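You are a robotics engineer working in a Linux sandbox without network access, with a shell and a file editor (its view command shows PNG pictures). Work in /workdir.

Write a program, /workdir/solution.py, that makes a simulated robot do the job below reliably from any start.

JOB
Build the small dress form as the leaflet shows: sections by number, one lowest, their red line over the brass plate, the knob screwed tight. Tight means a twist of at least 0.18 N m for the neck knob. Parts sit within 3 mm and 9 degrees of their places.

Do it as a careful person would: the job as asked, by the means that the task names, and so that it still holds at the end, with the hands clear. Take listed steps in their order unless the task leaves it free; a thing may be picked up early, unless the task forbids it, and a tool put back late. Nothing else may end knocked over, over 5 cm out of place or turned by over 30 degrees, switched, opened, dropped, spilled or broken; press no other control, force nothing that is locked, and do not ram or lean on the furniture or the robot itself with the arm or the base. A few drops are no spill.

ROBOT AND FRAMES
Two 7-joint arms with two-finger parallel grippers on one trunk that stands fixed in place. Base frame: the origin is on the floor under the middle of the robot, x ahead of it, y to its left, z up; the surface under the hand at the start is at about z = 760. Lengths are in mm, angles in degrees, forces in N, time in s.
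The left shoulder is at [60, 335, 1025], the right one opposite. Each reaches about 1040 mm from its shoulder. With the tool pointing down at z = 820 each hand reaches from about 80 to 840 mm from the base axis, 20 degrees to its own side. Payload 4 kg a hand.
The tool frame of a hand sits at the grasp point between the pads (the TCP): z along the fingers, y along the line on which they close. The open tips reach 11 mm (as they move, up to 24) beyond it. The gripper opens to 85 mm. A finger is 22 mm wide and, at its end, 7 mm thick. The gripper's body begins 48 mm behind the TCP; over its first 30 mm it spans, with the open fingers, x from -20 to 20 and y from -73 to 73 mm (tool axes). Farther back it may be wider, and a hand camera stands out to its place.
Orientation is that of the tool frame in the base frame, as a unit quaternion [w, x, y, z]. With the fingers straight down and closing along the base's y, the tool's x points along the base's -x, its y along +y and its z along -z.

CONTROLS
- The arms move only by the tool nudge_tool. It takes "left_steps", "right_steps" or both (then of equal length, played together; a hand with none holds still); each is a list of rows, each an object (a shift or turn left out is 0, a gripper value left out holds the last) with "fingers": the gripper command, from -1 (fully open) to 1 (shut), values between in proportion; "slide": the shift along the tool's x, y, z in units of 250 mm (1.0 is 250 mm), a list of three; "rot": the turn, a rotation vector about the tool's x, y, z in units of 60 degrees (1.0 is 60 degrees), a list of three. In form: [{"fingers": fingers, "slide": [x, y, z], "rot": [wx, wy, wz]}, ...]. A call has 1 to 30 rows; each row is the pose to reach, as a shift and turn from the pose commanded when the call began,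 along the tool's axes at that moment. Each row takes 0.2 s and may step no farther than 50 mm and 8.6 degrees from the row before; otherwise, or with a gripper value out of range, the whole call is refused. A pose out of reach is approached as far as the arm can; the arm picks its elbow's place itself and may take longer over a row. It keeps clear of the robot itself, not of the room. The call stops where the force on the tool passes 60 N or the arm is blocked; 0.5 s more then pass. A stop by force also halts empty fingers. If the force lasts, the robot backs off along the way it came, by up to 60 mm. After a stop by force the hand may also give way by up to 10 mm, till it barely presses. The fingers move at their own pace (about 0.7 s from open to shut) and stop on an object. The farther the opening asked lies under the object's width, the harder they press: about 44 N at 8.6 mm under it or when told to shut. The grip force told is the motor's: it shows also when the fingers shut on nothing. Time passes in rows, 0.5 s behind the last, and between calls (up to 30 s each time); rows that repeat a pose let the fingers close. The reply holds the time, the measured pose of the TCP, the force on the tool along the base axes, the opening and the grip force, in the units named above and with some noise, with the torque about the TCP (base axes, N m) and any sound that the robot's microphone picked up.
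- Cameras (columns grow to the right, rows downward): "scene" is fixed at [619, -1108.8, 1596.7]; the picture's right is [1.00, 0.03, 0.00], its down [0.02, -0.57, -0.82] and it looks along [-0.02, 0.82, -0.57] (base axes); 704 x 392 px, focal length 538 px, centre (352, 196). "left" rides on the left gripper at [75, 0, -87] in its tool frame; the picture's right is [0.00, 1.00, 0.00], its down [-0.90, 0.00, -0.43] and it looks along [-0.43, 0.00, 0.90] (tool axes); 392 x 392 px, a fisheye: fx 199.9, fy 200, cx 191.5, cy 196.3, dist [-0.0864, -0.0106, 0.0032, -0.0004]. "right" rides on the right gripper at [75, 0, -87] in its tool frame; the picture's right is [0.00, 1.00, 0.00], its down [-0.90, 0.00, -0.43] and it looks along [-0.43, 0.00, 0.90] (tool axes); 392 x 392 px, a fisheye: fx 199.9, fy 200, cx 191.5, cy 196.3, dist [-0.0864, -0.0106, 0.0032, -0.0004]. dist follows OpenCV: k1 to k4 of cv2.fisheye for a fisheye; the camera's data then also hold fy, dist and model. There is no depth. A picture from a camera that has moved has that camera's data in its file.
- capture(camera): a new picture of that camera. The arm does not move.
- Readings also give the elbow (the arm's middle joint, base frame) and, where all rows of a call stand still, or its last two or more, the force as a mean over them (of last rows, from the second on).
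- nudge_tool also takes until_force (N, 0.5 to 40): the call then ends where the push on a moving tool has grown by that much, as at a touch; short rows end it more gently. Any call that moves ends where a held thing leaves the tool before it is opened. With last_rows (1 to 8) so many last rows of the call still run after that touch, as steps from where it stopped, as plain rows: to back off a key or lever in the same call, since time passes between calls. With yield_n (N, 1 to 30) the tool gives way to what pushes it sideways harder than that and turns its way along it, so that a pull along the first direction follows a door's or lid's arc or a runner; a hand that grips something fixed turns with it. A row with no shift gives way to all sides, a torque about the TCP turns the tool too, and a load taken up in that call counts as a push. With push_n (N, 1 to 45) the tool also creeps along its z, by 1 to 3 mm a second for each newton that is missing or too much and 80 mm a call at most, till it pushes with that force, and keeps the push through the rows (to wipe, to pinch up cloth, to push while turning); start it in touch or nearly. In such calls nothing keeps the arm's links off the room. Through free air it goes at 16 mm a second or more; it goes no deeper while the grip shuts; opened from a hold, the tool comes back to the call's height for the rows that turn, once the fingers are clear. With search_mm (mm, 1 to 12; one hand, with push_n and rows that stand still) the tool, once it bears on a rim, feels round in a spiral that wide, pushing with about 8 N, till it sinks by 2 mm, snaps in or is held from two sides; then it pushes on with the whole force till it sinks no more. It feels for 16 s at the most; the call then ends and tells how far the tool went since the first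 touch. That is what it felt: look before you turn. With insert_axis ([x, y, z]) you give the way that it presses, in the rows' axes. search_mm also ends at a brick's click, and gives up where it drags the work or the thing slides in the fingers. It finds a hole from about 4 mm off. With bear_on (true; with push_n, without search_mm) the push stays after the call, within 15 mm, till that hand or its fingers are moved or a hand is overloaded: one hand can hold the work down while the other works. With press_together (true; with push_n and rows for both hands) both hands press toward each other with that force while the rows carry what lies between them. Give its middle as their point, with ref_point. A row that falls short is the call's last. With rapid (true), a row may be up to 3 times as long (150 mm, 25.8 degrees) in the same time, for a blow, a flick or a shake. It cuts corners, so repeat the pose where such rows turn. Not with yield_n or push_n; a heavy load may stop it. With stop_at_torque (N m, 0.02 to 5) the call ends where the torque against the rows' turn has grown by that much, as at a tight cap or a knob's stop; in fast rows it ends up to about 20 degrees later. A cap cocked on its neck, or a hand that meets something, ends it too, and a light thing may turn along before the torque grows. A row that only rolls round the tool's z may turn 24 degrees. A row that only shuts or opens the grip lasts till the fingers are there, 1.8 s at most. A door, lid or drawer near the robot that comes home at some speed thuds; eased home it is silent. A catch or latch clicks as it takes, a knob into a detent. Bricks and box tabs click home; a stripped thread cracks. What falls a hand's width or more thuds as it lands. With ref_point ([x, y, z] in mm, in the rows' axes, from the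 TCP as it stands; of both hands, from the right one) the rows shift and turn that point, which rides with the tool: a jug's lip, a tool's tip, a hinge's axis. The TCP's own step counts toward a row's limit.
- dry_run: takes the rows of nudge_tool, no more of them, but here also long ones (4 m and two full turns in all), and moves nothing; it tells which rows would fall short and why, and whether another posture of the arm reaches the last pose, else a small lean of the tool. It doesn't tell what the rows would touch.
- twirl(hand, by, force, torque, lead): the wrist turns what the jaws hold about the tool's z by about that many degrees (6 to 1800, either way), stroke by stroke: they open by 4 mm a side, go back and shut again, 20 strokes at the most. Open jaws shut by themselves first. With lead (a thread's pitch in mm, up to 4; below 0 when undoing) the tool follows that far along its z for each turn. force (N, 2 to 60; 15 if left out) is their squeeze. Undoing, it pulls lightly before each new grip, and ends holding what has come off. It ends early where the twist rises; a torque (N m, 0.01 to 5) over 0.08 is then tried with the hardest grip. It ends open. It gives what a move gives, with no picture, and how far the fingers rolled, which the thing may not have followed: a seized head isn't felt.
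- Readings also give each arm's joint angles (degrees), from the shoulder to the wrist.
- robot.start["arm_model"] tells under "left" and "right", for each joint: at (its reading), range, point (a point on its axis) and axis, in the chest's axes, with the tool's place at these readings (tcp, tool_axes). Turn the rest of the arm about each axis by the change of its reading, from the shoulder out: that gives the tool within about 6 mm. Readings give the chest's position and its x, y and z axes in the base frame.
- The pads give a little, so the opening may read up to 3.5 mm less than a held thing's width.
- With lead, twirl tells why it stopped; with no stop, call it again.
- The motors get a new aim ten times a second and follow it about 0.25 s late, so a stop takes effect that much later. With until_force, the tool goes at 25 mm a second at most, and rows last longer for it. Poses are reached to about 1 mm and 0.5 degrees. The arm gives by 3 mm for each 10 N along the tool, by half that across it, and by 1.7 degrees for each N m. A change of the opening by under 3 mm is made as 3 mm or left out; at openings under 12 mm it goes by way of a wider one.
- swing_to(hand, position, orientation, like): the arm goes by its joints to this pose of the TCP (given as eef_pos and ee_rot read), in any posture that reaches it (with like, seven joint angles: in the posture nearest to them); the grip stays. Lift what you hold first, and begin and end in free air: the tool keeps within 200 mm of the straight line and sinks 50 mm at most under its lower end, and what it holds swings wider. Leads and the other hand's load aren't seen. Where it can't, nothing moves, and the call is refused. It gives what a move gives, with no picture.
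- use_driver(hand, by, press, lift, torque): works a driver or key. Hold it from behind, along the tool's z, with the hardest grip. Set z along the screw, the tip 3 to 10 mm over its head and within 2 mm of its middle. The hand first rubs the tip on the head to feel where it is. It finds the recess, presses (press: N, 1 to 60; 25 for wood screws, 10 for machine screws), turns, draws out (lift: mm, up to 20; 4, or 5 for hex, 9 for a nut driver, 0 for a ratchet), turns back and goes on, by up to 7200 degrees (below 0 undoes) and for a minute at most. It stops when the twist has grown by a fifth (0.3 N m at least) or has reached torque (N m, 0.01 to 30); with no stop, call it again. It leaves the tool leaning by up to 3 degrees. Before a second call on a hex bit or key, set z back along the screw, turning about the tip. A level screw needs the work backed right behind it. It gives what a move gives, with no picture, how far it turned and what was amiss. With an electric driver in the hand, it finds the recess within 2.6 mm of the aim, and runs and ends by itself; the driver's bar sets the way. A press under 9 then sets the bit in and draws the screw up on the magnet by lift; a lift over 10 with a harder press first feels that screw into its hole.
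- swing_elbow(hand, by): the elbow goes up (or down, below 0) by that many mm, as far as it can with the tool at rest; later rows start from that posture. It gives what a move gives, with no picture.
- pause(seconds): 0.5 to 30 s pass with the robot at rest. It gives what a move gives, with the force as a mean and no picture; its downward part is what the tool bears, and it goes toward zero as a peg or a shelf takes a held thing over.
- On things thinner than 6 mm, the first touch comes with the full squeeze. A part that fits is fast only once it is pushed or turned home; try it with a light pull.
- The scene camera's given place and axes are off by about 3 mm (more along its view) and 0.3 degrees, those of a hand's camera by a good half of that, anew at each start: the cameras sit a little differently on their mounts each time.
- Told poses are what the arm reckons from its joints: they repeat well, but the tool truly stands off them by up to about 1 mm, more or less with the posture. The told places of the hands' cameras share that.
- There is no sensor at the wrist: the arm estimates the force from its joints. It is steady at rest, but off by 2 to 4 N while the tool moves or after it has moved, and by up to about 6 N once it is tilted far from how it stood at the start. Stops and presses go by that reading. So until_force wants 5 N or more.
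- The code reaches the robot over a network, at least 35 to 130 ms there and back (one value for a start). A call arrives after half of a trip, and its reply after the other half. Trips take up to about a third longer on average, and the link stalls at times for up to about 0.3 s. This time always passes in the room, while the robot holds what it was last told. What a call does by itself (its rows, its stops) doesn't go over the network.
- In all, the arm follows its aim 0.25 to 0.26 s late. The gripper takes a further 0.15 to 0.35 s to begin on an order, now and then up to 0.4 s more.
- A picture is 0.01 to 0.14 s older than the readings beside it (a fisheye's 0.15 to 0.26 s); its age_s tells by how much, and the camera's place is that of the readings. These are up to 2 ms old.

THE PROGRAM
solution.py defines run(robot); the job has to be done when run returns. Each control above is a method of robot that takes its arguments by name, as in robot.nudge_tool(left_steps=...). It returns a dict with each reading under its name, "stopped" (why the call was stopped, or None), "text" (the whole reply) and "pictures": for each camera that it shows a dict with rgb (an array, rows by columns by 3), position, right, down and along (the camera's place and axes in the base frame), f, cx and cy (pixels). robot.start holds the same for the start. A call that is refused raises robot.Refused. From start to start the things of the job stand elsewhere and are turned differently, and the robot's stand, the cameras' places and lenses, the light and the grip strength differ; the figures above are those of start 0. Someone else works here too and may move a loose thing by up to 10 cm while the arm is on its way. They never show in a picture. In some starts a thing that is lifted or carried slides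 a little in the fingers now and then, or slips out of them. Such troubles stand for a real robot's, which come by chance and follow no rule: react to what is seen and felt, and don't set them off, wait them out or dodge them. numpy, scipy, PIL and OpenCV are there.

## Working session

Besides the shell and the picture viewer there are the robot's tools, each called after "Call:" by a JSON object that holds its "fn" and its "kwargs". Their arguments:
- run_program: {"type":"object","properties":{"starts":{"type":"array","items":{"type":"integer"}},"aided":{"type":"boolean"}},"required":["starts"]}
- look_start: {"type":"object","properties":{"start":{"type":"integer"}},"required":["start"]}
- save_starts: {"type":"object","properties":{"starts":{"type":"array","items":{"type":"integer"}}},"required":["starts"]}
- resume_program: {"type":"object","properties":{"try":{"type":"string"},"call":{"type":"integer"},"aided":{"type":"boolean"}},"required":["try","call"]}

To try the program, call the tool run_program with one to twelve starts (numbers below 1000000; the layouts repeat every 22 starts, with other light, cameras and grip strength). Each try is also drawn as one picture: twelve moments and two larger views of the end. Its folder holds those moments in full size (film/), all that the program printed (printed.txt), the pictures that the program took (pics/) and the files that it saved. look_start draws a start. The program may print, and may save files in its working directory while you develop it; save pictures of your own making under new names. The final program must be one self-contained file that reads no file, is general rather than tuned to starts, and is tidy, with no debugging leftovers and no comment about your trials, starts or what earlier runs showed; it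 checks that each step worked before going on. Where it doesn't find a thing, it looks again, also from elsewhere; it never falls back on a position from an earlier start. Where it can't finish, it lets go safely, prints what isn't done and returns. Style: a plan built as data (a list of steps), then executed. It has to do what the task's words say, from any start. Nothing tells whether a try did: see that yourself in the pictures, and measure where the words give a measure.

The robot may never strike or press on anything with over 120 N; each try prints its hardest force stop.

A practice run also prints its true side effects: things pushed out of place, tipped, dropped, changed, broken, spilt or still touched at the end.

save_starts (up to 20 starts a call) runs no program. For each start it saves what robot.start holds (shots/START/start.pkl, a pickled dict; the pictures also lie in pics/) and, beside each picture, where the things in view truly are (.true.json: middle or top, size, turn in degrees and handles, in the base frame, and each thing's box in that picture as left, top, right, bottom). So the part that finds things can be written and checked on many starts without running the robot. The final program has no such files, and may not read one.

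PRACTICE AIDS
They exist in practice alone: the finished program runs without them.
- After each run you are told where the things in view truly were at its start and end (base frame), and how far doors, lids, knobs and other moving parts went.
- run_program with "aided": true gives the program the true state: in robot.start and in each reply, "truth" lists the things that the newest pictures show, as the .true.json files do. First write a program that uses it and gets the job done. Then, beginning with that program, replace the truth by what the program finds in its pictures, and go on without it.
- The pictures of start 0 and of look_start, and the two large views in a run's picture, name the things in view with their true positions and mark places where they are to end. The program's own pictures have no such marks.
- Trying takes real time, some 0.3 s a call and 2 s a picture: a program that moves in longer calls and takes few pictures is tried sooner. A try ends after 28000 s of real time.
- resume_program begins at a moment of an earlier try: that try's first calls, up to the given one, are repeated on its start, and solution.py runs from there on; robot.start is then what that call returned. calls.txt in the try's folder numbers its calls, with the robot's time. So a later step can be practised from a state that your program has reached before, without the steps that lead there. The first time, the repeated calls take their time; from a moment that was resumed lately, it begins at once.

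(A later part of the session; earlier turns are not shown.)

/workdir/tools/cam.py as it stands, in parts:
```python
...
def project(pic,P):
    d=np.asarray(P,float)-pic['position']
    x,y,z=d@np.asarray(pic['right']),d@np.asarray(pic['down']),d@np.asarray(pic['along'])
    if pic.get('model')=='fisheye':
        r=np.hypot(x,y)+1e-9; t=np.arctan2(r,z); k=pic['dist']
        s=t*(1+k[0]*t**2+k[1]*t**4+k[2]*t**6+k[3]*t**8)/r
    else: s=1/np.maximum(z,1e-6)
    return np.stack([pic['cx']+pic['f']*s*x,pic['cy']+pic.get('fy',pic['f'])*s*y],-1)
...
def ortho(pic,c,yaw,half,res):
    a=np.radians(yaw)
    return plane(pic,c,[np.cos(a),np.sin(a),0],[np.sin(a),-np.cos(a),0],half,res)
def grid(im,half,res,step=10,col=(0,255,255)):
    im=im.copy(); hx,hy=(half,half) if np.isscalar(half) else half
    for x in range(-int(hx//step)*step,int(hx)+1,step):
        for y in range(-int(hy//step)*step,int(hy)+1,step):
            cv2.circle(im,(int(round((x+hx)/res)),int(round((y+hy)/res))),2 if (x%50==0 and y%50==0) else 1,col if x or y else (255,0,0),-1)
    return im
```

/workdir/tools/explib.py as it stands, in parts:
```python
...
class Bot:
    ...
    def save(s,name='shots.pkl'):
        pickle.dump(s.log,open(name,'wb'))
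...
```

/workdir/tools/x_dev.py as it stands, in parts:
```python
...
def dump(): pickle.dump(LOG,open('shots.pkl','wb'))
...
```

Call:
{"fn": "run_program", "kwargs": {"starts": [1,3,4,5,7,10,11,13,17,20], "aided": true}}

```text
start 1: the program ran to its end; ended at 56 s after 34 calls; force stops 0; side effects: none; picture: runs/022_start1/film.png
truly, at the start (base frame, mm): form foot middle [685.0, 118.0, 777.0], turned 143.0 degrees; form pole middle [957.0, -102.0, 770.0], turned 32.0 degrees; hem spacer middle [717.0, -166.0, 770.0], turned -76.0 degrees; hem section middle [410.0, 245.0, 772.0], turned -57.0 degrees; hip section middle [601.0, -53.0, 772.0], turned -142.0 degrees; belly section middle [533.0, 198.0, 771.0], turned -71.0 degrees; waist section middle [575.0, -235.0, 771.0], turned 56.0 degrees; rib section middle [391.0, 114.0, 771.0], turned 16.0 degrees; bust section middle [535.0, 386.0, 773.0], turned -47.0 degrees; shoulder section middle [486.0, 317.0, 773.0], turned -59.0 degrees; form neck middle [430.0, 3.0, 770.0], turned -93.0 degrees; neck knob middle [744.0, -88.0, 775.0], turned -128.0 degrees; leaflet middle [808.0, 366.0, 893.0], turned -63.0 degrees
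truly, at the end (base frame, mm): form foot middle [685.0, 118.0, 777.0], turned 143.0 degrees; form pole middle [957.0, -102.0, 770.0], turned 32.0 degrees; hem spacer middle [717.0, -166.0, 770.0], turned -76.0 degrees; hem section middle [410.0, 245.0, 772.0], turned -57.0 degrees; hip section middle [601.0, -53.0, 772.0], turned -142.0 degrees; belly section middle [533.0, 198.0, 771.0], turned -71.0 degrees; waist section middle [575.0, -235.0, 771.0], turned 56.0 degrees; rib section middle [391.0, 114.0, 771.0], turned 16.0 degrees; bust section middle [535.0, 386.0, 773.0], turned -47.0 degrees; shoulder section middle [486.0, 317.0, 773.0], turned -59.0 degrees; form neck middle [430.0, 3.0, 770.0], turned -93.0 degrees; neck knob middle [744.0, -88.0, 775.0], turned -128.0 degrees; pole block middle [885.0, -151.0, 777.0], turned -61.0 degrees

start 3: the program ran to its end; ended at 57 s after 34 calls; force stops 0; side effects: none; picture: runs/022_start3/film.png
truly, at the start (base frame, mm): form foot middle [528.0, -11.0, 777.0], turned -14.0 degrees; form pole middle [765.0, 25.0, 770.0], turned 23.0 degrees; hem spacer middle [934.0, -129.0, 770.0], turned -39.0 degrees; hem section middle [473.0, 204.0, 772.0], turned -72.0 degrees; hip section middle [605.0, -180.0, 772.0], turned -26.0 degrees; belly section middle [669.0, 206.0, 771.0], turned -65.0 degrees; waist section middle [672.0, -280.0, 771.0], turned -59.0 degrees; rib section middle [426.0, 101.0, 771.0], turned 13.0 degrees; bust section middle [475.0, 362.0, 773.0], turned 6.0 degrees; shoulder section middle [571.0, 152.0, 773.0], turned -52.0 degrees; form neck middle [793.0, -109.0, 770.0], turned 153.0 degrees; neck knob middle [732.0, -185.0, 775.0], turned -33.0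 degrees; leaflet middle [843.0, 330.0, 893.0], turned -63.0 degrees
truly, at the end (base frame, mm): form foot middle [528.0, -11.0, 777.0], turned -14.0 degrees; form pole middle [765.0, 25.0, 770.0], turned 23.0 degrees; hem spacer middle [934.0, -129.0, 770.0], turned -39.0 degrees; hem section middle [473.0, 204.0, 772.0], turned -72.0 degrees; hip section middle [605.0, -180.0, 772.0], turned -26.0 degrees; belly section middle [669.0, 206.0, 771.0], turned -65.0 degrees; waist section middle [672.0, -280.0, 771.0], turned -59.0 degrees; rib section middle [426.0, 101.0, 771.0], turned 13.0 degrees; bust section middle [475.0, 362.0, 773.0], turned 6.0 degrees; shoulder section middle [571.0, 152.0, 773.0], turned -52.0 degrees; form neck middle [793.0, -109.0, 770.0], turned 153.0 degrees; neck knob middle [732.0, -185.0, 775.0], turned -33.0 degrees; pole block middle [861.0, -232.0, 777.0], turned -63.0 degrees

start 4: the program ran to its end; ended at 61 s after 36 calls; force stops 0; side effects: none; picture: runs/022_start4/film.png
truly, at the start (base frame, mm): form foot middle [587.0, -41.0, 777.0], turned -91.0 degrees; form pole middle [917.0, -150.0, 770.0], turned 0.0 degrees; hem spacer middle [479.0, -165.0, 770.0], turned -177.0 degrees; hem section middle [350.0, 168.0, 772.0], turned -69.0 degrees; hip section middle [540.0, -250.0, 772.0], turned -168.0 degrees; belly section middle [550.0, 145.0, 771.0], turned -93.0 degrees; waist section middle [627.0, -351.0, 771.0], turned -47.0 degrees; rib section middle [409.0, -71.0, 771.0], turned 162.0 degrees; bust section middle [505.0, 277.0, 773.0], turned -50.0 degrees; shoulder section middle [442.0, 66.0, 773.0], turned -37.0 degrees; form neck middle [725.0, -93.0, 770.0], turned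 65.0 degrees; neck knob middle [681.0, -270.0, 775.0], turned 177.0 degrees; leaflet middle [773.0, 260.0, 893.0], turned -63.0 degrees; pole block middle [846.0, -270.0, 777.0], turned -71.0 degrees
truly, at the end (base frame, mm): form foot middle [587.0, -41.0, 777.0], turned -91.0 degrees; form pole middle [917.0, -150.0, 770.0], turned 0.0 degrees; hem spacer middle [479.0, -165.0, 770.0], turned -177.0 degrees; hem section middle [350.0, 168.0, 772.0], turned -69.0 degrees; hip section middle [540.0, -250.0, 772.0], turned -168.0 degrees; belly section middle [550.0, 145.0, 771.0], turned -93.0 degrees; waist section middle [627.0, -351.0, 771.0], turned -47.0 degrees; rib section middle [409.0, -71.0, 771.0], turned 162.0 degrees; bust section middle [505.0, 277.0, 773.0], turned -50.0 degrees; shoulder section middle [442.0, 66.0, 773.0], turned -37.0 degrees; form neck middle [725.0, -93.0, 770.0], turned 65.0 degrees; neck knob middle [681.0, -270.0, 775.0], turned 177.0 degrees; pole block middle [846.0, -270.0, 777.0], turned -71.0 degrees

start 5: the program ran to its end; ended at 57 s after 33 calls; force stops 0; side effects: none; picture: runs/022_start5/film.png
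truly, at the start (base frame, mm): form foot middle [581.0, 127.0, 777.0], turned -43.0 degrees; form pole middle [750.0, -188.0, 770.0], turned -18.0 degrees; hem spacer middle [767.0, -59.0, 770.0], turned -174.0 degrees; hem section middle [418.0, 285.0, 772.0], turned -45.0 degrees; hip section middle [539.0, -182.0, 772.0], turned 122.0 degrees; belly section middle [649.0, 235.0, 771.0], turned 130.0 degrees; waist section middle [675.0, -257.0, 771.0], turned 29.0 degrees; rib section middle [399.0, 163.0, 771.0], turned -46.0 degrees; bust section middle [493.0, 360.0, 773.0], turned -112.0 degrees; shoulder section middle [522.0, 240.0, 773.0], turned 36.0 degrees; form neck middle [672.0, -30.0, 770.0], turned 114.0 degrees; neck knob middle [696.0, -135.0, 775.0], turned -62.0 degrees; leaflet middle [808.0, 366.0, 893.0], turned -63.0 degrees
truly, at the end (base frame, mm): form foot middle [581.0, 127.0, 777.0], turned -43.0 degrees; form pole middle [750.0, -188.0, 770.0], turned -18.0 degrees; hem spacer middle [767.0, -59.0, 770.0], turned -174.0 degrees; hem section middle [418.0, 285.0, 772.0], turned -45.0 degrees; hip section middle [539.0, -182.0, 772.0], turned 122.0 degrees; belly section middle [649.0, 235.0, 771.0], turned 130.0 degrees; waist section middle [675.0, -257.0, 771.0], turned 29.0 degrees; rib section middle [399.0, 163.0, 771.0], turned -46.0 degrees; bust section middle [493.0, 360.0, 773.0], turned -112.0 degrees; shoulder section middle [522.0, 240.0, 773.0], turned 36.0 degrees; form neck middle [672.0, -30.0, 770.0], turned 114.0 degrees; neck knob middle [696.0, -135.0, 775.0], turned -62.0 degrees; pole block middle [818.0, -207.0, 777.0], turned -62.0 degrees

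start 7: the program ran to its end; ended at 56 s after 34 calls; force stops 0; side effects: none; picture: runs/022_start7/film.png
truly, at the start (base frame, mm): form foot middle [585.0, -11.0, 777.0], turned 125.0 degrees; form pole middle [982.0, -114.0, 770.0], turned 99.0 degrees; hem spacer middle [951.0, 0.0, 770.0], turned -135.0 degrees; hem section middle [335.0, 192.0, 772.0], turned -90.0 degrees; hip section middle [586.0, -222.0, 772.0], turned -19.0 degrees; belly section middle [625.0, 184.0, 771.0], turned -66.0 degrees; waist section middle [675.0, -347.0, 771.0], turned -6.0 degrees; rib section middle [438.0, 52.0, 771.0], turned -59.0 degrees; bust section middle [542.0, 310.0, 773.0], turned -42.0 degrees; shoulder section middle [489.0, 201.0, 773.0], turned -64.0 degrees; form neck middle [737.0, -34.0, 770.0], turned 99.0 degrees; neck knob middle [709.0, -156.0, 775.0], turned 70.0 degrees; leaflet middle [808.0, 295.0, 893.0], turned -63.0 degrees
truly, at the end (base frame, mm): form foot middle [585.0, -11.0, 777.0], turned 125.0 degrees; form pole middle [982.0, -114.0, 770.0], turned 99.0 degrees; hem spacer middle [951.0, 0.0, 770.0], turned -135.0 degrees; hem section middle [335.0, 192.0, 772.0], turned -90.0 degrees; hip section middle [586.0, -222.0, 772.0], turned -19.0 degrees; belly section middle [625.0, 184.0, 771.0], turned -66.0 degrees; waist section middle [675.0, -347.0, 771.0], turned -6.0 degrees; rib section middle [438.0, 52.0, 771.0], turned -59.0 degrees; bust section middle [542.0, 310.0, 773.0], turned -42.0 degrees; shoulder section middle [489.0, 201.0, 773.0], turned -64.0 degrees; form neck middle [737.0, -34.0, 770.0], turned 99.0 degrees; neck knob middle [709.0, -156.0, 775.0], turned 70.0 degrees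; pole block middle [945.0, -189.0, 777.0], turned -56.0 degrees

start 10: the program ran to its end; ended at 60 s after 34 calls; force stops 0; side effects: none; picture: runs/022_start10/film.png
truly, at the start (base frame, mm): form foot middle [689.0, 35.0, 777.0], turned -79.0 degrees; form pole middle [718.0, -149.0, 775.0], turned 139.0 degrees; hem spacer middle [493.0, 1.0, 770.0], turned 136.0 degrees; hem section middle [418.0, 275.0, 772.0], turned -70.0 degrees; hip section middle [552.0, -90.0, 772.0], turned -53.0 degrees; belly section middle [657.0, 221.0, 771.0], turned -68.0 degrees; waist section middle [607.0, -248.0, 771.0], turned -156.0 degrees; rib section middle [445.0, 124.0, 771.0], turned -171.0 degrees; bust section middle [573.0, 349.0, 773.0], turned -34.0 degrees; shoulder section middle [538.0, 238.0, 773.0], turned -67.0 degrees; form neck middle [821.0, 79.0, 770.0], turned -88.0 degrees; neck knob middle [647.0, -111.0, 775.0], turned -140.0 degrees; pole block middle [768.0, -186.0, 777.0], turned -51.0 degrees; leaflet middle [843.0, 330.0, 893.0], turned -63.0 degrees
truly, at the end (base frame, mm): form foot middle [689.0, 35.0, 777.0], turned -79.0 degrees; form pole middle [718.0, -149.0, 775.0], turned 139.0 degrees; hem spacer middle [493.0, 1.0, 770.0], turned 136.0 degrees; hem section middle [418.0, 275.0, 772.0], turned -70.0 degrees; hip section middle [552.0, -90.0, 772.0], turned -53.0 degrees; belly section middle [657.0, 221.0, 771.0], turned -68.0 degrees; waist section middle [607.0, -248.0, 771.0], turned -156.0 degrees; rib section middle [445.0, 124.0, 771.0], turned -171.0 degrees; bust section middle [573.0, 349.0, 773.0], turned -34.0 degrees; shoulder section middle [538.0, 238.0, 773.0], turned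 -67.0 degrees; form neck middle [821.0, 79.0, 770.0], turned -88.0 degrees; neck knob middle [647.0, -111.0, 775.0], turned -140.0 degrees; pole block middle [768.0, -186.0, 777.0], turned -51.0 degrees

start 11: the program ran to its end; ended at 61 s after 34 calls; force stops 0; side effects: none; picture: runs/022_start11/film.png
truly, at the start (base frame, mm): form foot middle [686.0, 107.0, 777.0], turned -116.0 degrees; form pole middle [926.0, -119.0, 770.0], turned 11.0 degrees; hem spacer middle [723.0, -115.0, 770.0], turned 107.0 degrees; hem section middle [393.0, 319.0, 772.0], turned -31.0 degrees; hip section middle [534.0, -10.0, 772.0], turned 134.0 degrees; belly section middle [621.0, 324.0, 771.0], turned -63.0 degrees; waist section middle [624.0, -158.0, 771.0], turned -103.0 degrees; rib section middle [503.0, 188.0, 771.0], turned 77.0 degrees; bust section middle [563.0, 422.0, 773.0], turned -62.0 degrees; shoulder section middle [563.0, 259.0, 773.0], turned -53.0 degrees; form neck middle [781.0, 190.0, 770.0], turned -143.0 degrees; neck knob middle [773.0, 5.0, 775.0], turned -11.0 degrees; leaflet middle [843.0, 401.0, 893.0], turned -63.0 degrees
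truly, at the end (base frame, mm): form foot middle [686.0, 107.0, 777.0], turned -116.0 degrees; form pole middle [926.0, -119.0, 770.0], turned 11.0 degrees; hem spacer middle [723.0, -115.0, 770.0], turned 107.0 degrees; hem section middle [393.0, 319.0, 772.0], turned -31.0 degrees; hip section middle [534.0, -10.0, 772.0], turned 134.0 degrees; belly section middle [621.0, 324.0, 771.0], turned -63.0 degrees; waist section middle [624.0, -158.0, 771.0], turned -103.0 degrees; rib section middle [503.0, 188.0, 771.0], turned 77.0 degrees; bust section middle [563.0, 422.0, 773.0], turned -62.0 degrees; shoulder section middle [563.0, 259.0, 773.0], turned -53.0 degrees; form neck middle [781.0, 190.0, 770.0], turned -143.0 degrees; neck knob middle [773.0, 5.0, 775.0], turned -11.0 degrees; pole block middle [857.0, -153.0, 777.0], turned -72.0 degrees

start 13: the program ran to its end; ended at 60 s after 34 calls; force stops 0; side effects: none; picture: runs/022_start13/film.png
truly, at the start (base frame, mm): form foot middle [656.0, -148.0, 777.0], turned -66.0 degrees; form pole middle [809.0, -476.0, 770.0], turned -152.0 degrees; hem spacer middle [913.0, -200.0, 770.0], turned -165.0 degrees; hem section middle [408.0, 51.0, 772.0], turned 159.0 degrees; hip section middle [636.0, -342.0, 772.0], turned 38.0 degrees; belly section middle [660.0, 60.0, 771.0], turned -50.0 degrees; waist section middle [704.0, -519.0, 771.0], turned -170.0 degrees; rib section middle [466.0, -134.0, 771.0], turned -48.0 degrees; bust section middle [569.0, 163.0, 773.0], turned -69.0 degrees; shoulder section middle [515.0, -31.0, 773.0], turned 76.0 degrees; form neck middle [721.0, -6.0, 770.0], turned 7.0 degrees; neck knob middle [784.0, -216.0, 775.0], turned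 -83.0 degrees
truly, at the end (base frame, mm): form foot middle [656.0, -148.0, 777.0], turned -66.0 degrees; form pole middle [809.0, -476.0, 770.0], turned -152.0 degrees; hem spacer middle [913.0, -200.0, 770.0], turned -165.0 degrees; hem section middle [408.0, 51.0, 772.0], turned 159.0 degrees; hip section middle [636.0, -342.0, 772.0], turned 38.0 degrees; belly section middle [660.0, 60.0, 771.0], turned -50.0 degrees; waist section middle [704.0, -519.0, 771.0], turned -170.0 degrees; rib section middle [466.0, -134.0, 771.0], turned -48.0 degrees; bust section middle [569.0, 163.0, 773.0], turned -69.0 degrees; shoulder section middle [515.0, -31.0, 773.0], turned 76.0 degrees; form neck middle [721.0, -6.0, 770.0], turned 7.0 degrees; neck knob middle [784.0, -216.0, 775.0], turned -83.0 degrees; pole block middle [896.0, -409.0, 777.0], turned -63.0 degrees

start 17: the program ran to its end; ended at 59 s after 34 calls; force stops 0; side effects: none; picture: runs/022_start17/film.png
truly, at the start (base frame, mm): form foot middle [680.0, 39.0, 777.0], turned 169.0 degrees; form pole middle [652.0, -157.0, 770.0], turned -15.0 degrees; hem spacer middle [528.0, 103.0, 770.0], turned 19.0 degrees; hem section middle [338.0, 277.0, 772.0], turned 153.0 degrees; hip section middle [516.0, -127.0, 772.0], turned 176.0 degrees; belly section middle [593.0, 241.0, 771.0], turned 135.0 degrees; waist section middle [576.0, -214.0, 771.0], turned -96.0 degrees; rib section middle [436.0, 63.0, 771.0], turned -168.0 degrees; bust section middle [428.0, 366.0, 773.0], turned -132.0 degrees; shoulder section middle [444.0, 216.0, 773.0], turned -24.0 degrees; form neck middle [581.0, -52.0, 770.0], turned 52.0 degrees; neck knob middle [636.0, -92.0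, 775.0], turned 136.0 degrees; pole block middle [826.0, -197.0, 777.0], turned -63.0 degrees; leaflet middle [808.0, 366.0, 893.0], turned -63.0 degrees
truly, at the end (base frame, mm): form foot middle [680.0, 39.0, 777.0], turned 169.0 degrees; form pole middle [652.0, -157.0, 770.0], turned -15.0 degrees; hem spacer middle [528.0, 103.0, 770.0], turned 19.0 degrees; hem section middle [338.0, 277.0, 772.0], turned 153.0 degrees; hip section middle [516.0, -127.0, 772.0], turned 176.0 degrees; belly section middle [593.0, 241.0, 771.0], turned 135.0 degrees; waist section middle [576.0, -214.0, 771.0], turned -96.0 degrees; rib section middle [436.0, 63.0, 771.0], turned -168.0 degrees; bust section middle [428.0, 366.0, 773.0], turned -132.0 degrees; shoulder section middle [444.0, 216.0, 773.0], turned -24.0 degrees; form neck middle [581.0, -52.0, 770.0], turned 52.0 degrees; neck knob middle [636.0, -92.0, 775.0], turned 136.0 degrees; pole block middle [826.0, -197.0, 777.0], turned -63.0 degrees

start 20: the program ran to its end; ended at 56 s after 33 calls; force stops 0; side effects: none; picture: runs/022_start20/film.png
truly, at the start (base frame, mm): form foot middle [586.0, -45.0, 777.0], turned 49.0 degrees; form pole middle [841.0, -224.0, 770.0], turned 63.0 degrees; hem spacer middle [840.0, -98.0, 770.0], turned 180.0 degrees; hem section middle [397.0, 190.0, 772.0], turned -35.0 degrees; hip section middle [620.0, -217.0, 772.0], turned 1.0 degrees; belly section middle [644.0, 170.0, 771.0], turned -68.0 degrees; waist section middle [652.0, -426.0, 771.0], turned 175.0 degrees; rib section middle [433.0, 45.0, 771.0], turned 135.0 degrees; bust section middle [501.0, 244.0, 773.0], turned 10.0 degrees; shoulder section middle [552.0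, 115.0, 773.0], turned -88.0 degrees; form neck middle [731.0, 69.0, 770.0], turned -145.0 degrees; neck knob middle [736.0, -234.0, 775.0], turned -59.0 degrees
truly, at the end (base frame, mm): form foot middle [586.0, -45.0, 777.0], turned 49.0 degrees; form pole middle [841.0, -224.0, 770.0], turned 63.0 degrees; hem spacer middle [840.0, -98.0, 770.0], turned 180.0 degrees; hem section middle [397.0, 190.0, 772.0], turned -35.0 degrees; hip section middle [620.0, -217.0, 772.0], turned 1.0 degrees; belly section middle [644.0, 170.0, 771.0], turned -68.0 degrees; waist section middle [652.0, -426.0, 771.0], turned 175.0 degrees; rib section middle [433.0, 45.0, 771.0], turned 135.0 degrees; bust section middle [501.0, 244.0, 773.0], turned 10.0 degrees; shoulder section middle [552.0, 115.0, 773.0], turned -88.0 degrees; form neck middle [731.0, 69.0, 770.0], turned -145.0 degrees; neck knob middle [736.0, -234.0, 775.0], turned -59.0 degrees; pole block middle [802.0, -298.0, 777.0], turned -80.0 degrees
```

```bash
cd /workdir; ls -la runs/022_start*/shots.pkl --time-style=full-iso
```

```text
-rw-r--r-- 1 agent agent 9073335 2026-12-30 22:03:03.687436212 +0000 runs/022_start1/shots.pkl
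-rw-r--r-- 1 agent agent 9073894 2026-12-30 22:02:51.862738289 +0000 runs/022_start10/shots.pkl
-rw-r--r-- 1 agent agent 9073619 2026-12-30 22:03:05.422491623 +0000 runs/022_start11/shots.pkl
-rw-r--r-- 1 agent agent 9072442 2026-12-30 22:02:34.617457729 +0000 runs/022_start13/shots.pkl
-rw-r--r-- 1 agent agent 9073752 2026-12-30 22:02:47.735520615 +0000 runs/022_start17/shots.pkl
-rw-r--r-- 1 agent agent 9072831 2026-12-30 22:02:47.654932051 +0000 runs/022_start20/shots.pkl
-rw-r--r-- 1 agent agent 9073477 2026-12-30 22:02:30.614305819 +0000 runs/022_start3/shots.pkl
-rw-r--r-- 1 agent agent 9073749 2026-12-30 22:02:35.583442738 +0000 runs/022_start4/shots.pkl
-rw-r--r-- 1 agent agent 9073477 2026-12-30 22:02:32.137616267 +0000 runs/022_start5/shots.pkl
-rw-r--r-- 1 agent agent 9073474 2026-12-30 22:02:46.862406364 +0000 runs/022_start7/shots.pkl
```

```bash
cd /workdir && cat > tools/data.py <<'E'
import sys,pickle,glob,re,numpy as np
sys.path.insert(0,'tools')
NAMES={'form foot':'foot','form pole':'pole','hem spacer':'spacer','form neck':'neck','neck knob':'knob','leaflet':'leaflet','pole block':'block',**{n+' section':n for n in ("hem", "hip", "belly", "waist", "rib", "bust", "shoulder")}}
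def named(tr): return {NAMES.get(t['name'],t['name']):t for t in tr or []}
def surveys():
    for f in sorted(glob.glob('runs/02[12]_start*/shots.pkl')):
        L=pickle.load(open(f,'rb')); T={}
        for l in L: T.update(named(l['truth']))
        yield int(re.search(r'start(\d+)',f)[1]),L,T
def place(n,t): return np.array([*t['centre'][:2],t['yaw']-(90 if n=='pole' else 0)],float)
E
python3 -c "
import sys; sys.path.insert(0,'tools')
from data import *; from mont import *
for s,L,T in surveys():
    if s==10: save('a',[l['pic']['rgb'] for l in L[3:15]],4)
    print(s,len(L),sorted(set(T)-set(NAMES.values())),[n for n in NAMES.values() if n not in T], T['leaflet']['centre'],T['leaflet']['size'],T['pole']['tilt'])
"
```

```text
0 18 ['interfacing sheet'] [] [843.0, 330.0, 893.0] [420.0, 193.0, 265.0] 93
9 18 ['interfacing sheet'] [] [879.0, 224.0, 893.0] [420.0, 193.0, 265.0] 93
1 18 ['interfacing sheet'] [] [808.0, 366.0, 893.0] [420.0, 193.0, 265.0] 93
10 18 ['interfacing sheet'] [] [843.0, 330.0, 893.0] [420.0, 193.0, 265.0] 95
11 18 ['interfacing sheet'] [] [843.0, 401.0, 893.0] [420.0, 193.0, 265.0] 93
13 18 [] [] [879.0, 154.0, 893.0] [420.0, 193.0, 265.0] 93
17 18 ['interfacing sheet'] [] [808.0, 366.0, 893.0] [420.0, 193.0, 265.0] 93
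20 18 ['interfacing sheet'] [] [843.0, 260.0, 893.0] [420.0, 193.0, 265.0] 93
3 18 ['interfacing sheet'] [] [843.0, 330.0, 893.0] [420.0, 193.0, 265.0] 93
4 18 ['interfacing sheet'] [] [773.0, 260.0, 893.0] [420.0, 193.0, 265.0] 93
5 18 ['interfacing sheet'] [] [808.0, 366.0, 893.0] [420.0, 193.0, 265.0] 93
7 18 ['interfacing sheet'] [] [808.0, 295.0, 893.0] [420.0, 193.0, 265.0] 93
```

View /workdir/view/a.png

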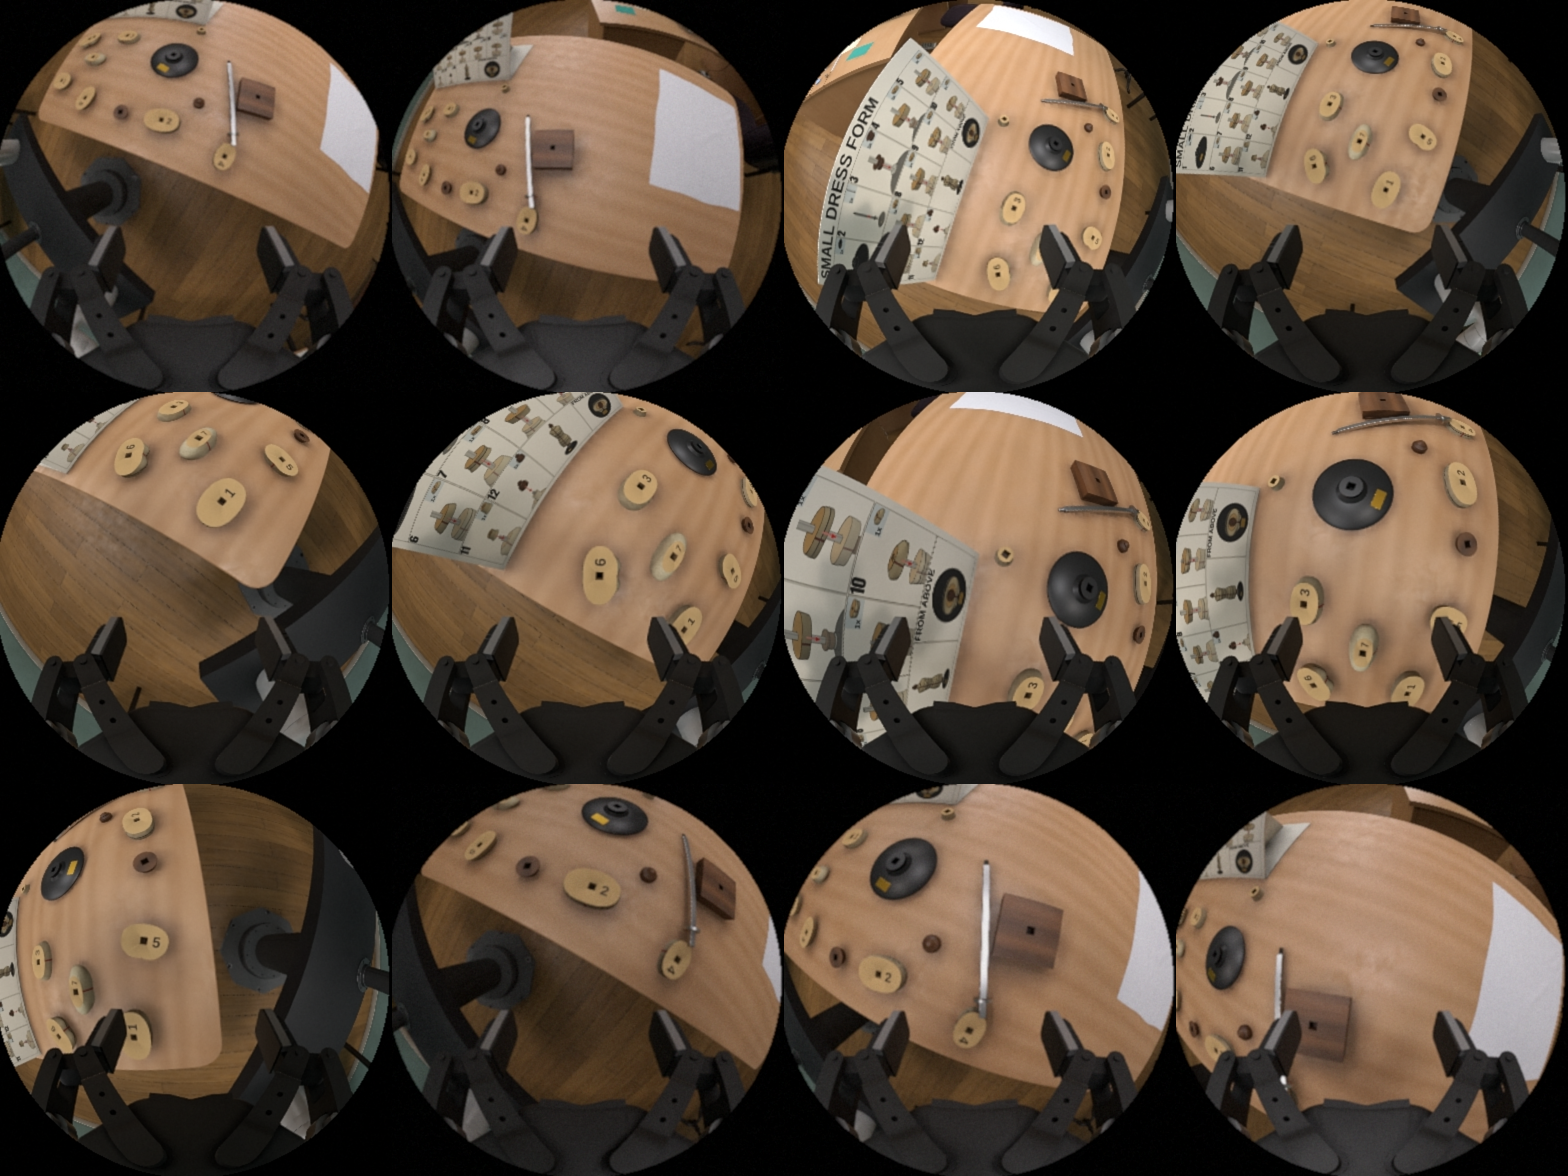

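```bash
cd /workdir && cat > tools/v1.py <<'E'
import sys; sys.path.insert(0,'tools')
from data import *; from mont import *; from cam import *
from scipy import ndimage
TOP={'hem':24,'hip':24,'belly':22,'waist':22,'rib':22,'bust':26,'shoulder':26,'neck':20,'spacer':20,'knob':16,'foot':34,'block':34}
acc={n:[] for n in TOP}; offs={n:[] for n in TOP}
for s,L,T in surveys():
    for l in L:
        if l['tag']!='mid': continue
        p=l['pic']
        for n,h in TOP.items():
            c=np.array([*T[n]['centre'][:2],760+h]); d=c-p['position']; uv=project(p,c)
            if np.degrees(np.arctan2(np.hypot(*d[:2]),-d[2]))>30 or uv[1]>190: continue
            yaw=T[n]['yaw']; a=np.radians(yaw); ex=np.array([np.cos(a),np.sin(a),0]); ey=np.array([np.sin(a),-np.cos(a),0])
            im=ortho(p,c,yaw,8,.25).astype(float).sum(2) 
            big=ortho(p,c,yaw,20,.25).astype(float).sum(2)
            k=112 if n=='knob' else 44
            f=ndimage.uniform_filter(big,k)[48:-48,48:-48]; i,j=np.unravel_index(f.argmin(),f.shape); o=np.array([j-32,i-32])*.25
            if n=='foot': o*=0
            offs[n].append(o); c=c+o[0]*ex+o[1]*ey
            im=ortho(p,c,yaw,70,.25).astype(float)
            acc[n].append(im/np.median(im[:60],axis=(0,1))*[200,150,112])
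M={n:np.mean(v,0) for n,v in acc.items()}
pickle.dump(M,open('tools/means.pkl','wb'))
for n in TOP: print(n,len(acc[n]),np.mean(offs[n],0).round(1),np.std(offs[n],0).round(1),M[n][280,240].round(),M[n][280,280].round())
save('a',[grid(np.clip(M[n],0,255).astype(np.uint8),70,.25)[(slice(60,-60),)*2 if n not in('foot',) else (slice(120,560),slice(60,-60))] for n in TOP],4)
E
python3 tools/v1.py
```

```text
hem 11 [ 0.2 -0.8] [1.6 1.5] [219. 172. 117.] [50. 34. 21.]
hip 13 [-1.   0.4] [1.6 1.5] [216. 170. 117.] [52. 34. 18.]
belly 11 [ 1.  -0.3] [1.2 1.9] [219. 171. 115.] [53. 35. 20.]
waist 9 [-0.2 -0.3] [1.7 2. ] [204. 162. 111.] [49. 34. 22.]
rib 12 [ 0.3 -0.1] [2.  1.8] [212. 166. 113.] [46. 32. 21.]
bust 8 [ 0.  -3.2] [2.2 1.3] [206. 160. 108.] [40. 25. 12.]
shoulder 10 [ 0.7 -1.3] [1.3 1.4] [214. 167. 114.] [51. 34. 18.]
neck 15 [1.4 0.2] [1.6 1.6] [211. 166. 119.] [51. 34. 18.]
spacer 14 [0.5 1. ] [1.9 2. ] [123.  92.  75.] [36. 25. 20.]
knob 12 [0.3 0.4] [3.6 2.2] [92. 61. 44.] [98. 65. 46.]
foot 14 [0. 0.] [0. 0.] [84. 79. 76.] [10. 10.  9.]
block 10 [-1.4 -1. ] [1.  1.6] [128.  97.  79.] [31. 22. 17.]
```

View /workdir/view/a.png

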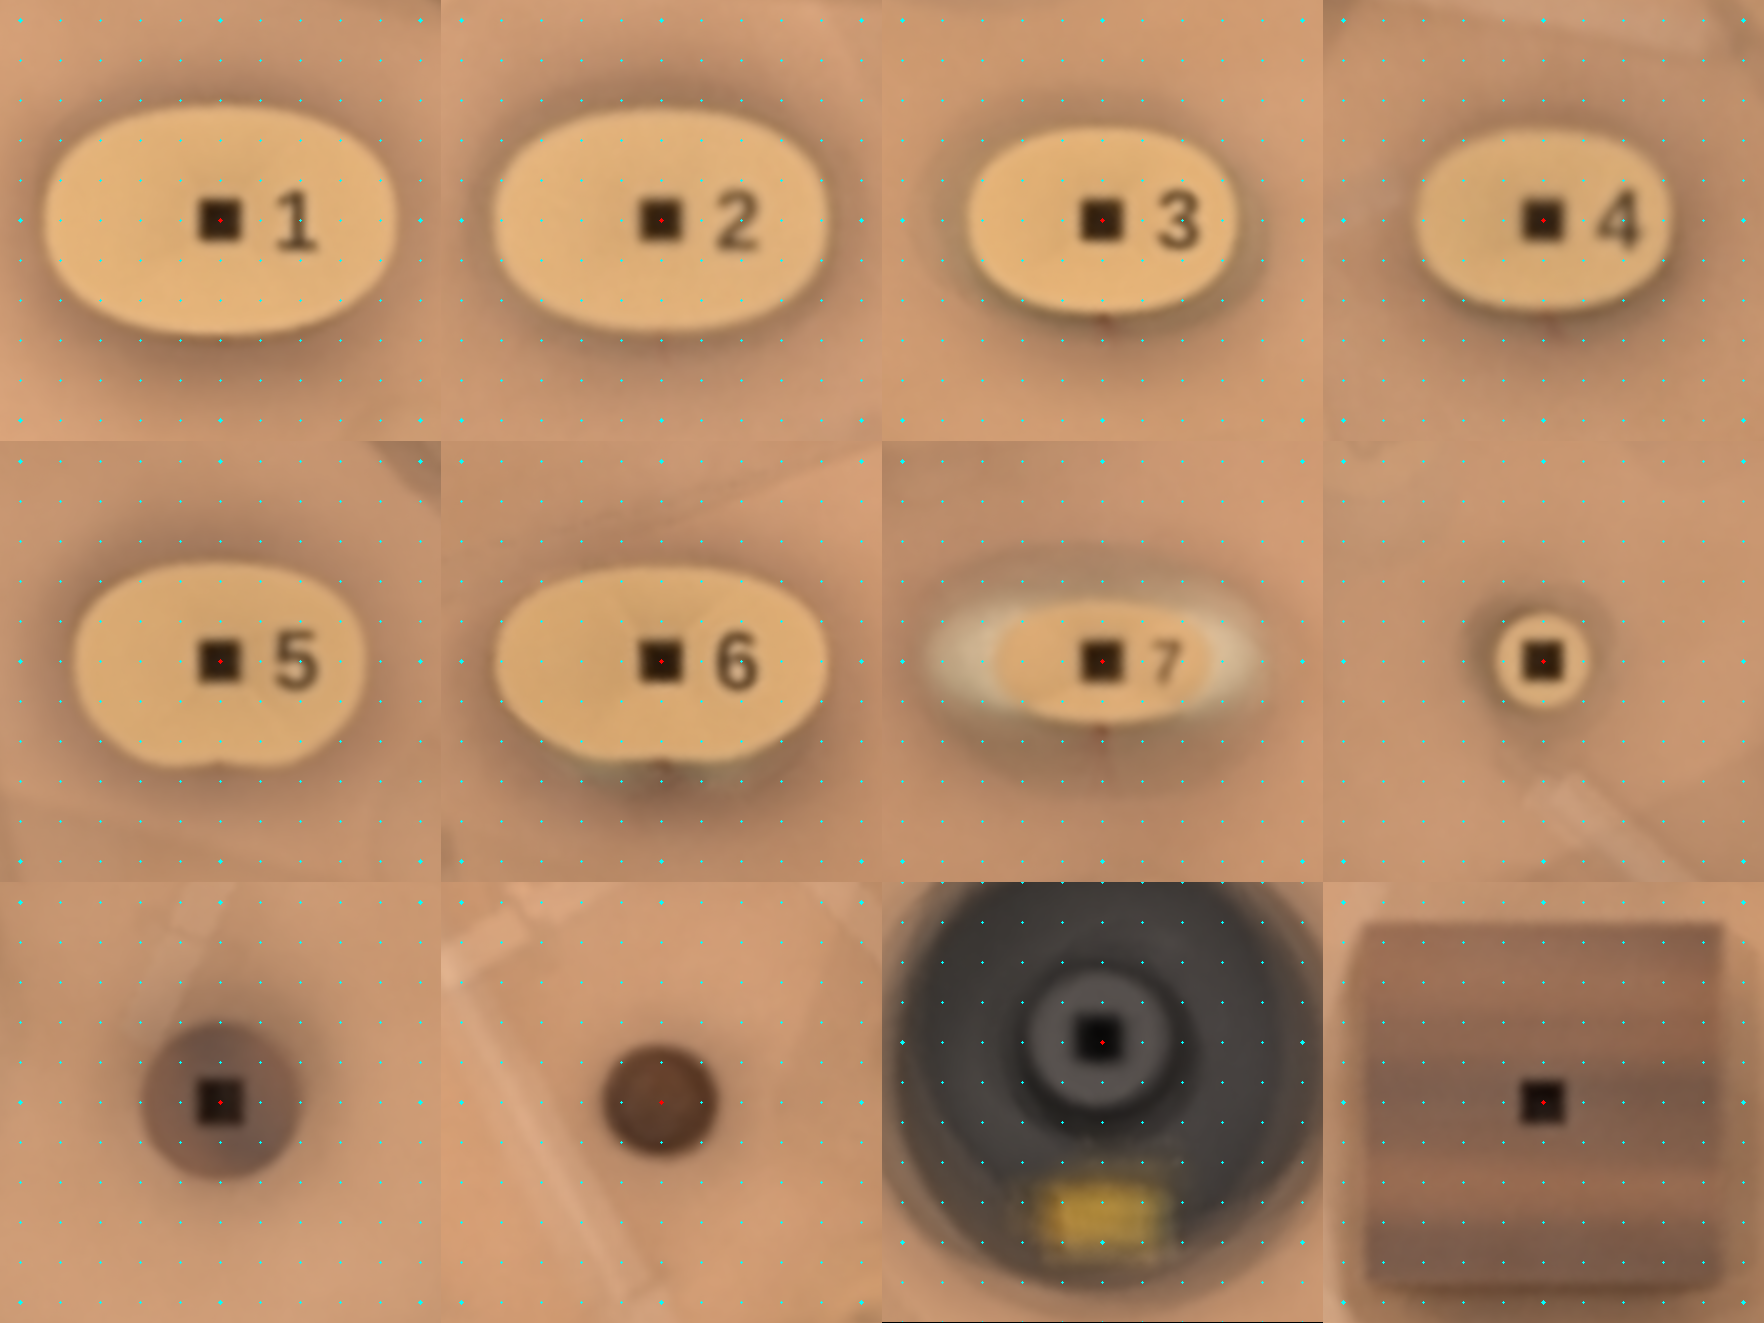

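```bash
cd /workdir && cat > tools/v2.py <<'E'
import sys; sys.path.insert(0,'tools')
from data import *; from mont import *; from cam import *
P=[];F=[]
for s,L,T in surveys():
    for n,z,half,res,out,k in (('pole',775,(150,30),.8,P,4),('foot',778,75,.8,F,3)):
        c=np.array([*T[n]['centre'][:2],z]); o=[]
        for l in L[3:-1]:
            p=l['pic']; d=c-p['position']; uv=project(p,c)
            if uv[1]<200 and np.linalg.norm(uv-196)<180: o.append((np.linalg.norm(d)**2/-d[2],ortho(p,c,place(n,T[n])[2],half,res)))
        o=[x[1] for x in sorted(o,key=lambda x:x[0])[:k]]
        out+=o+[o[0]*0]*(k-len(o))
save('a',P,4); save('b',F,9)
E
python3 tools/v2.py
```

```text
(no output)
```

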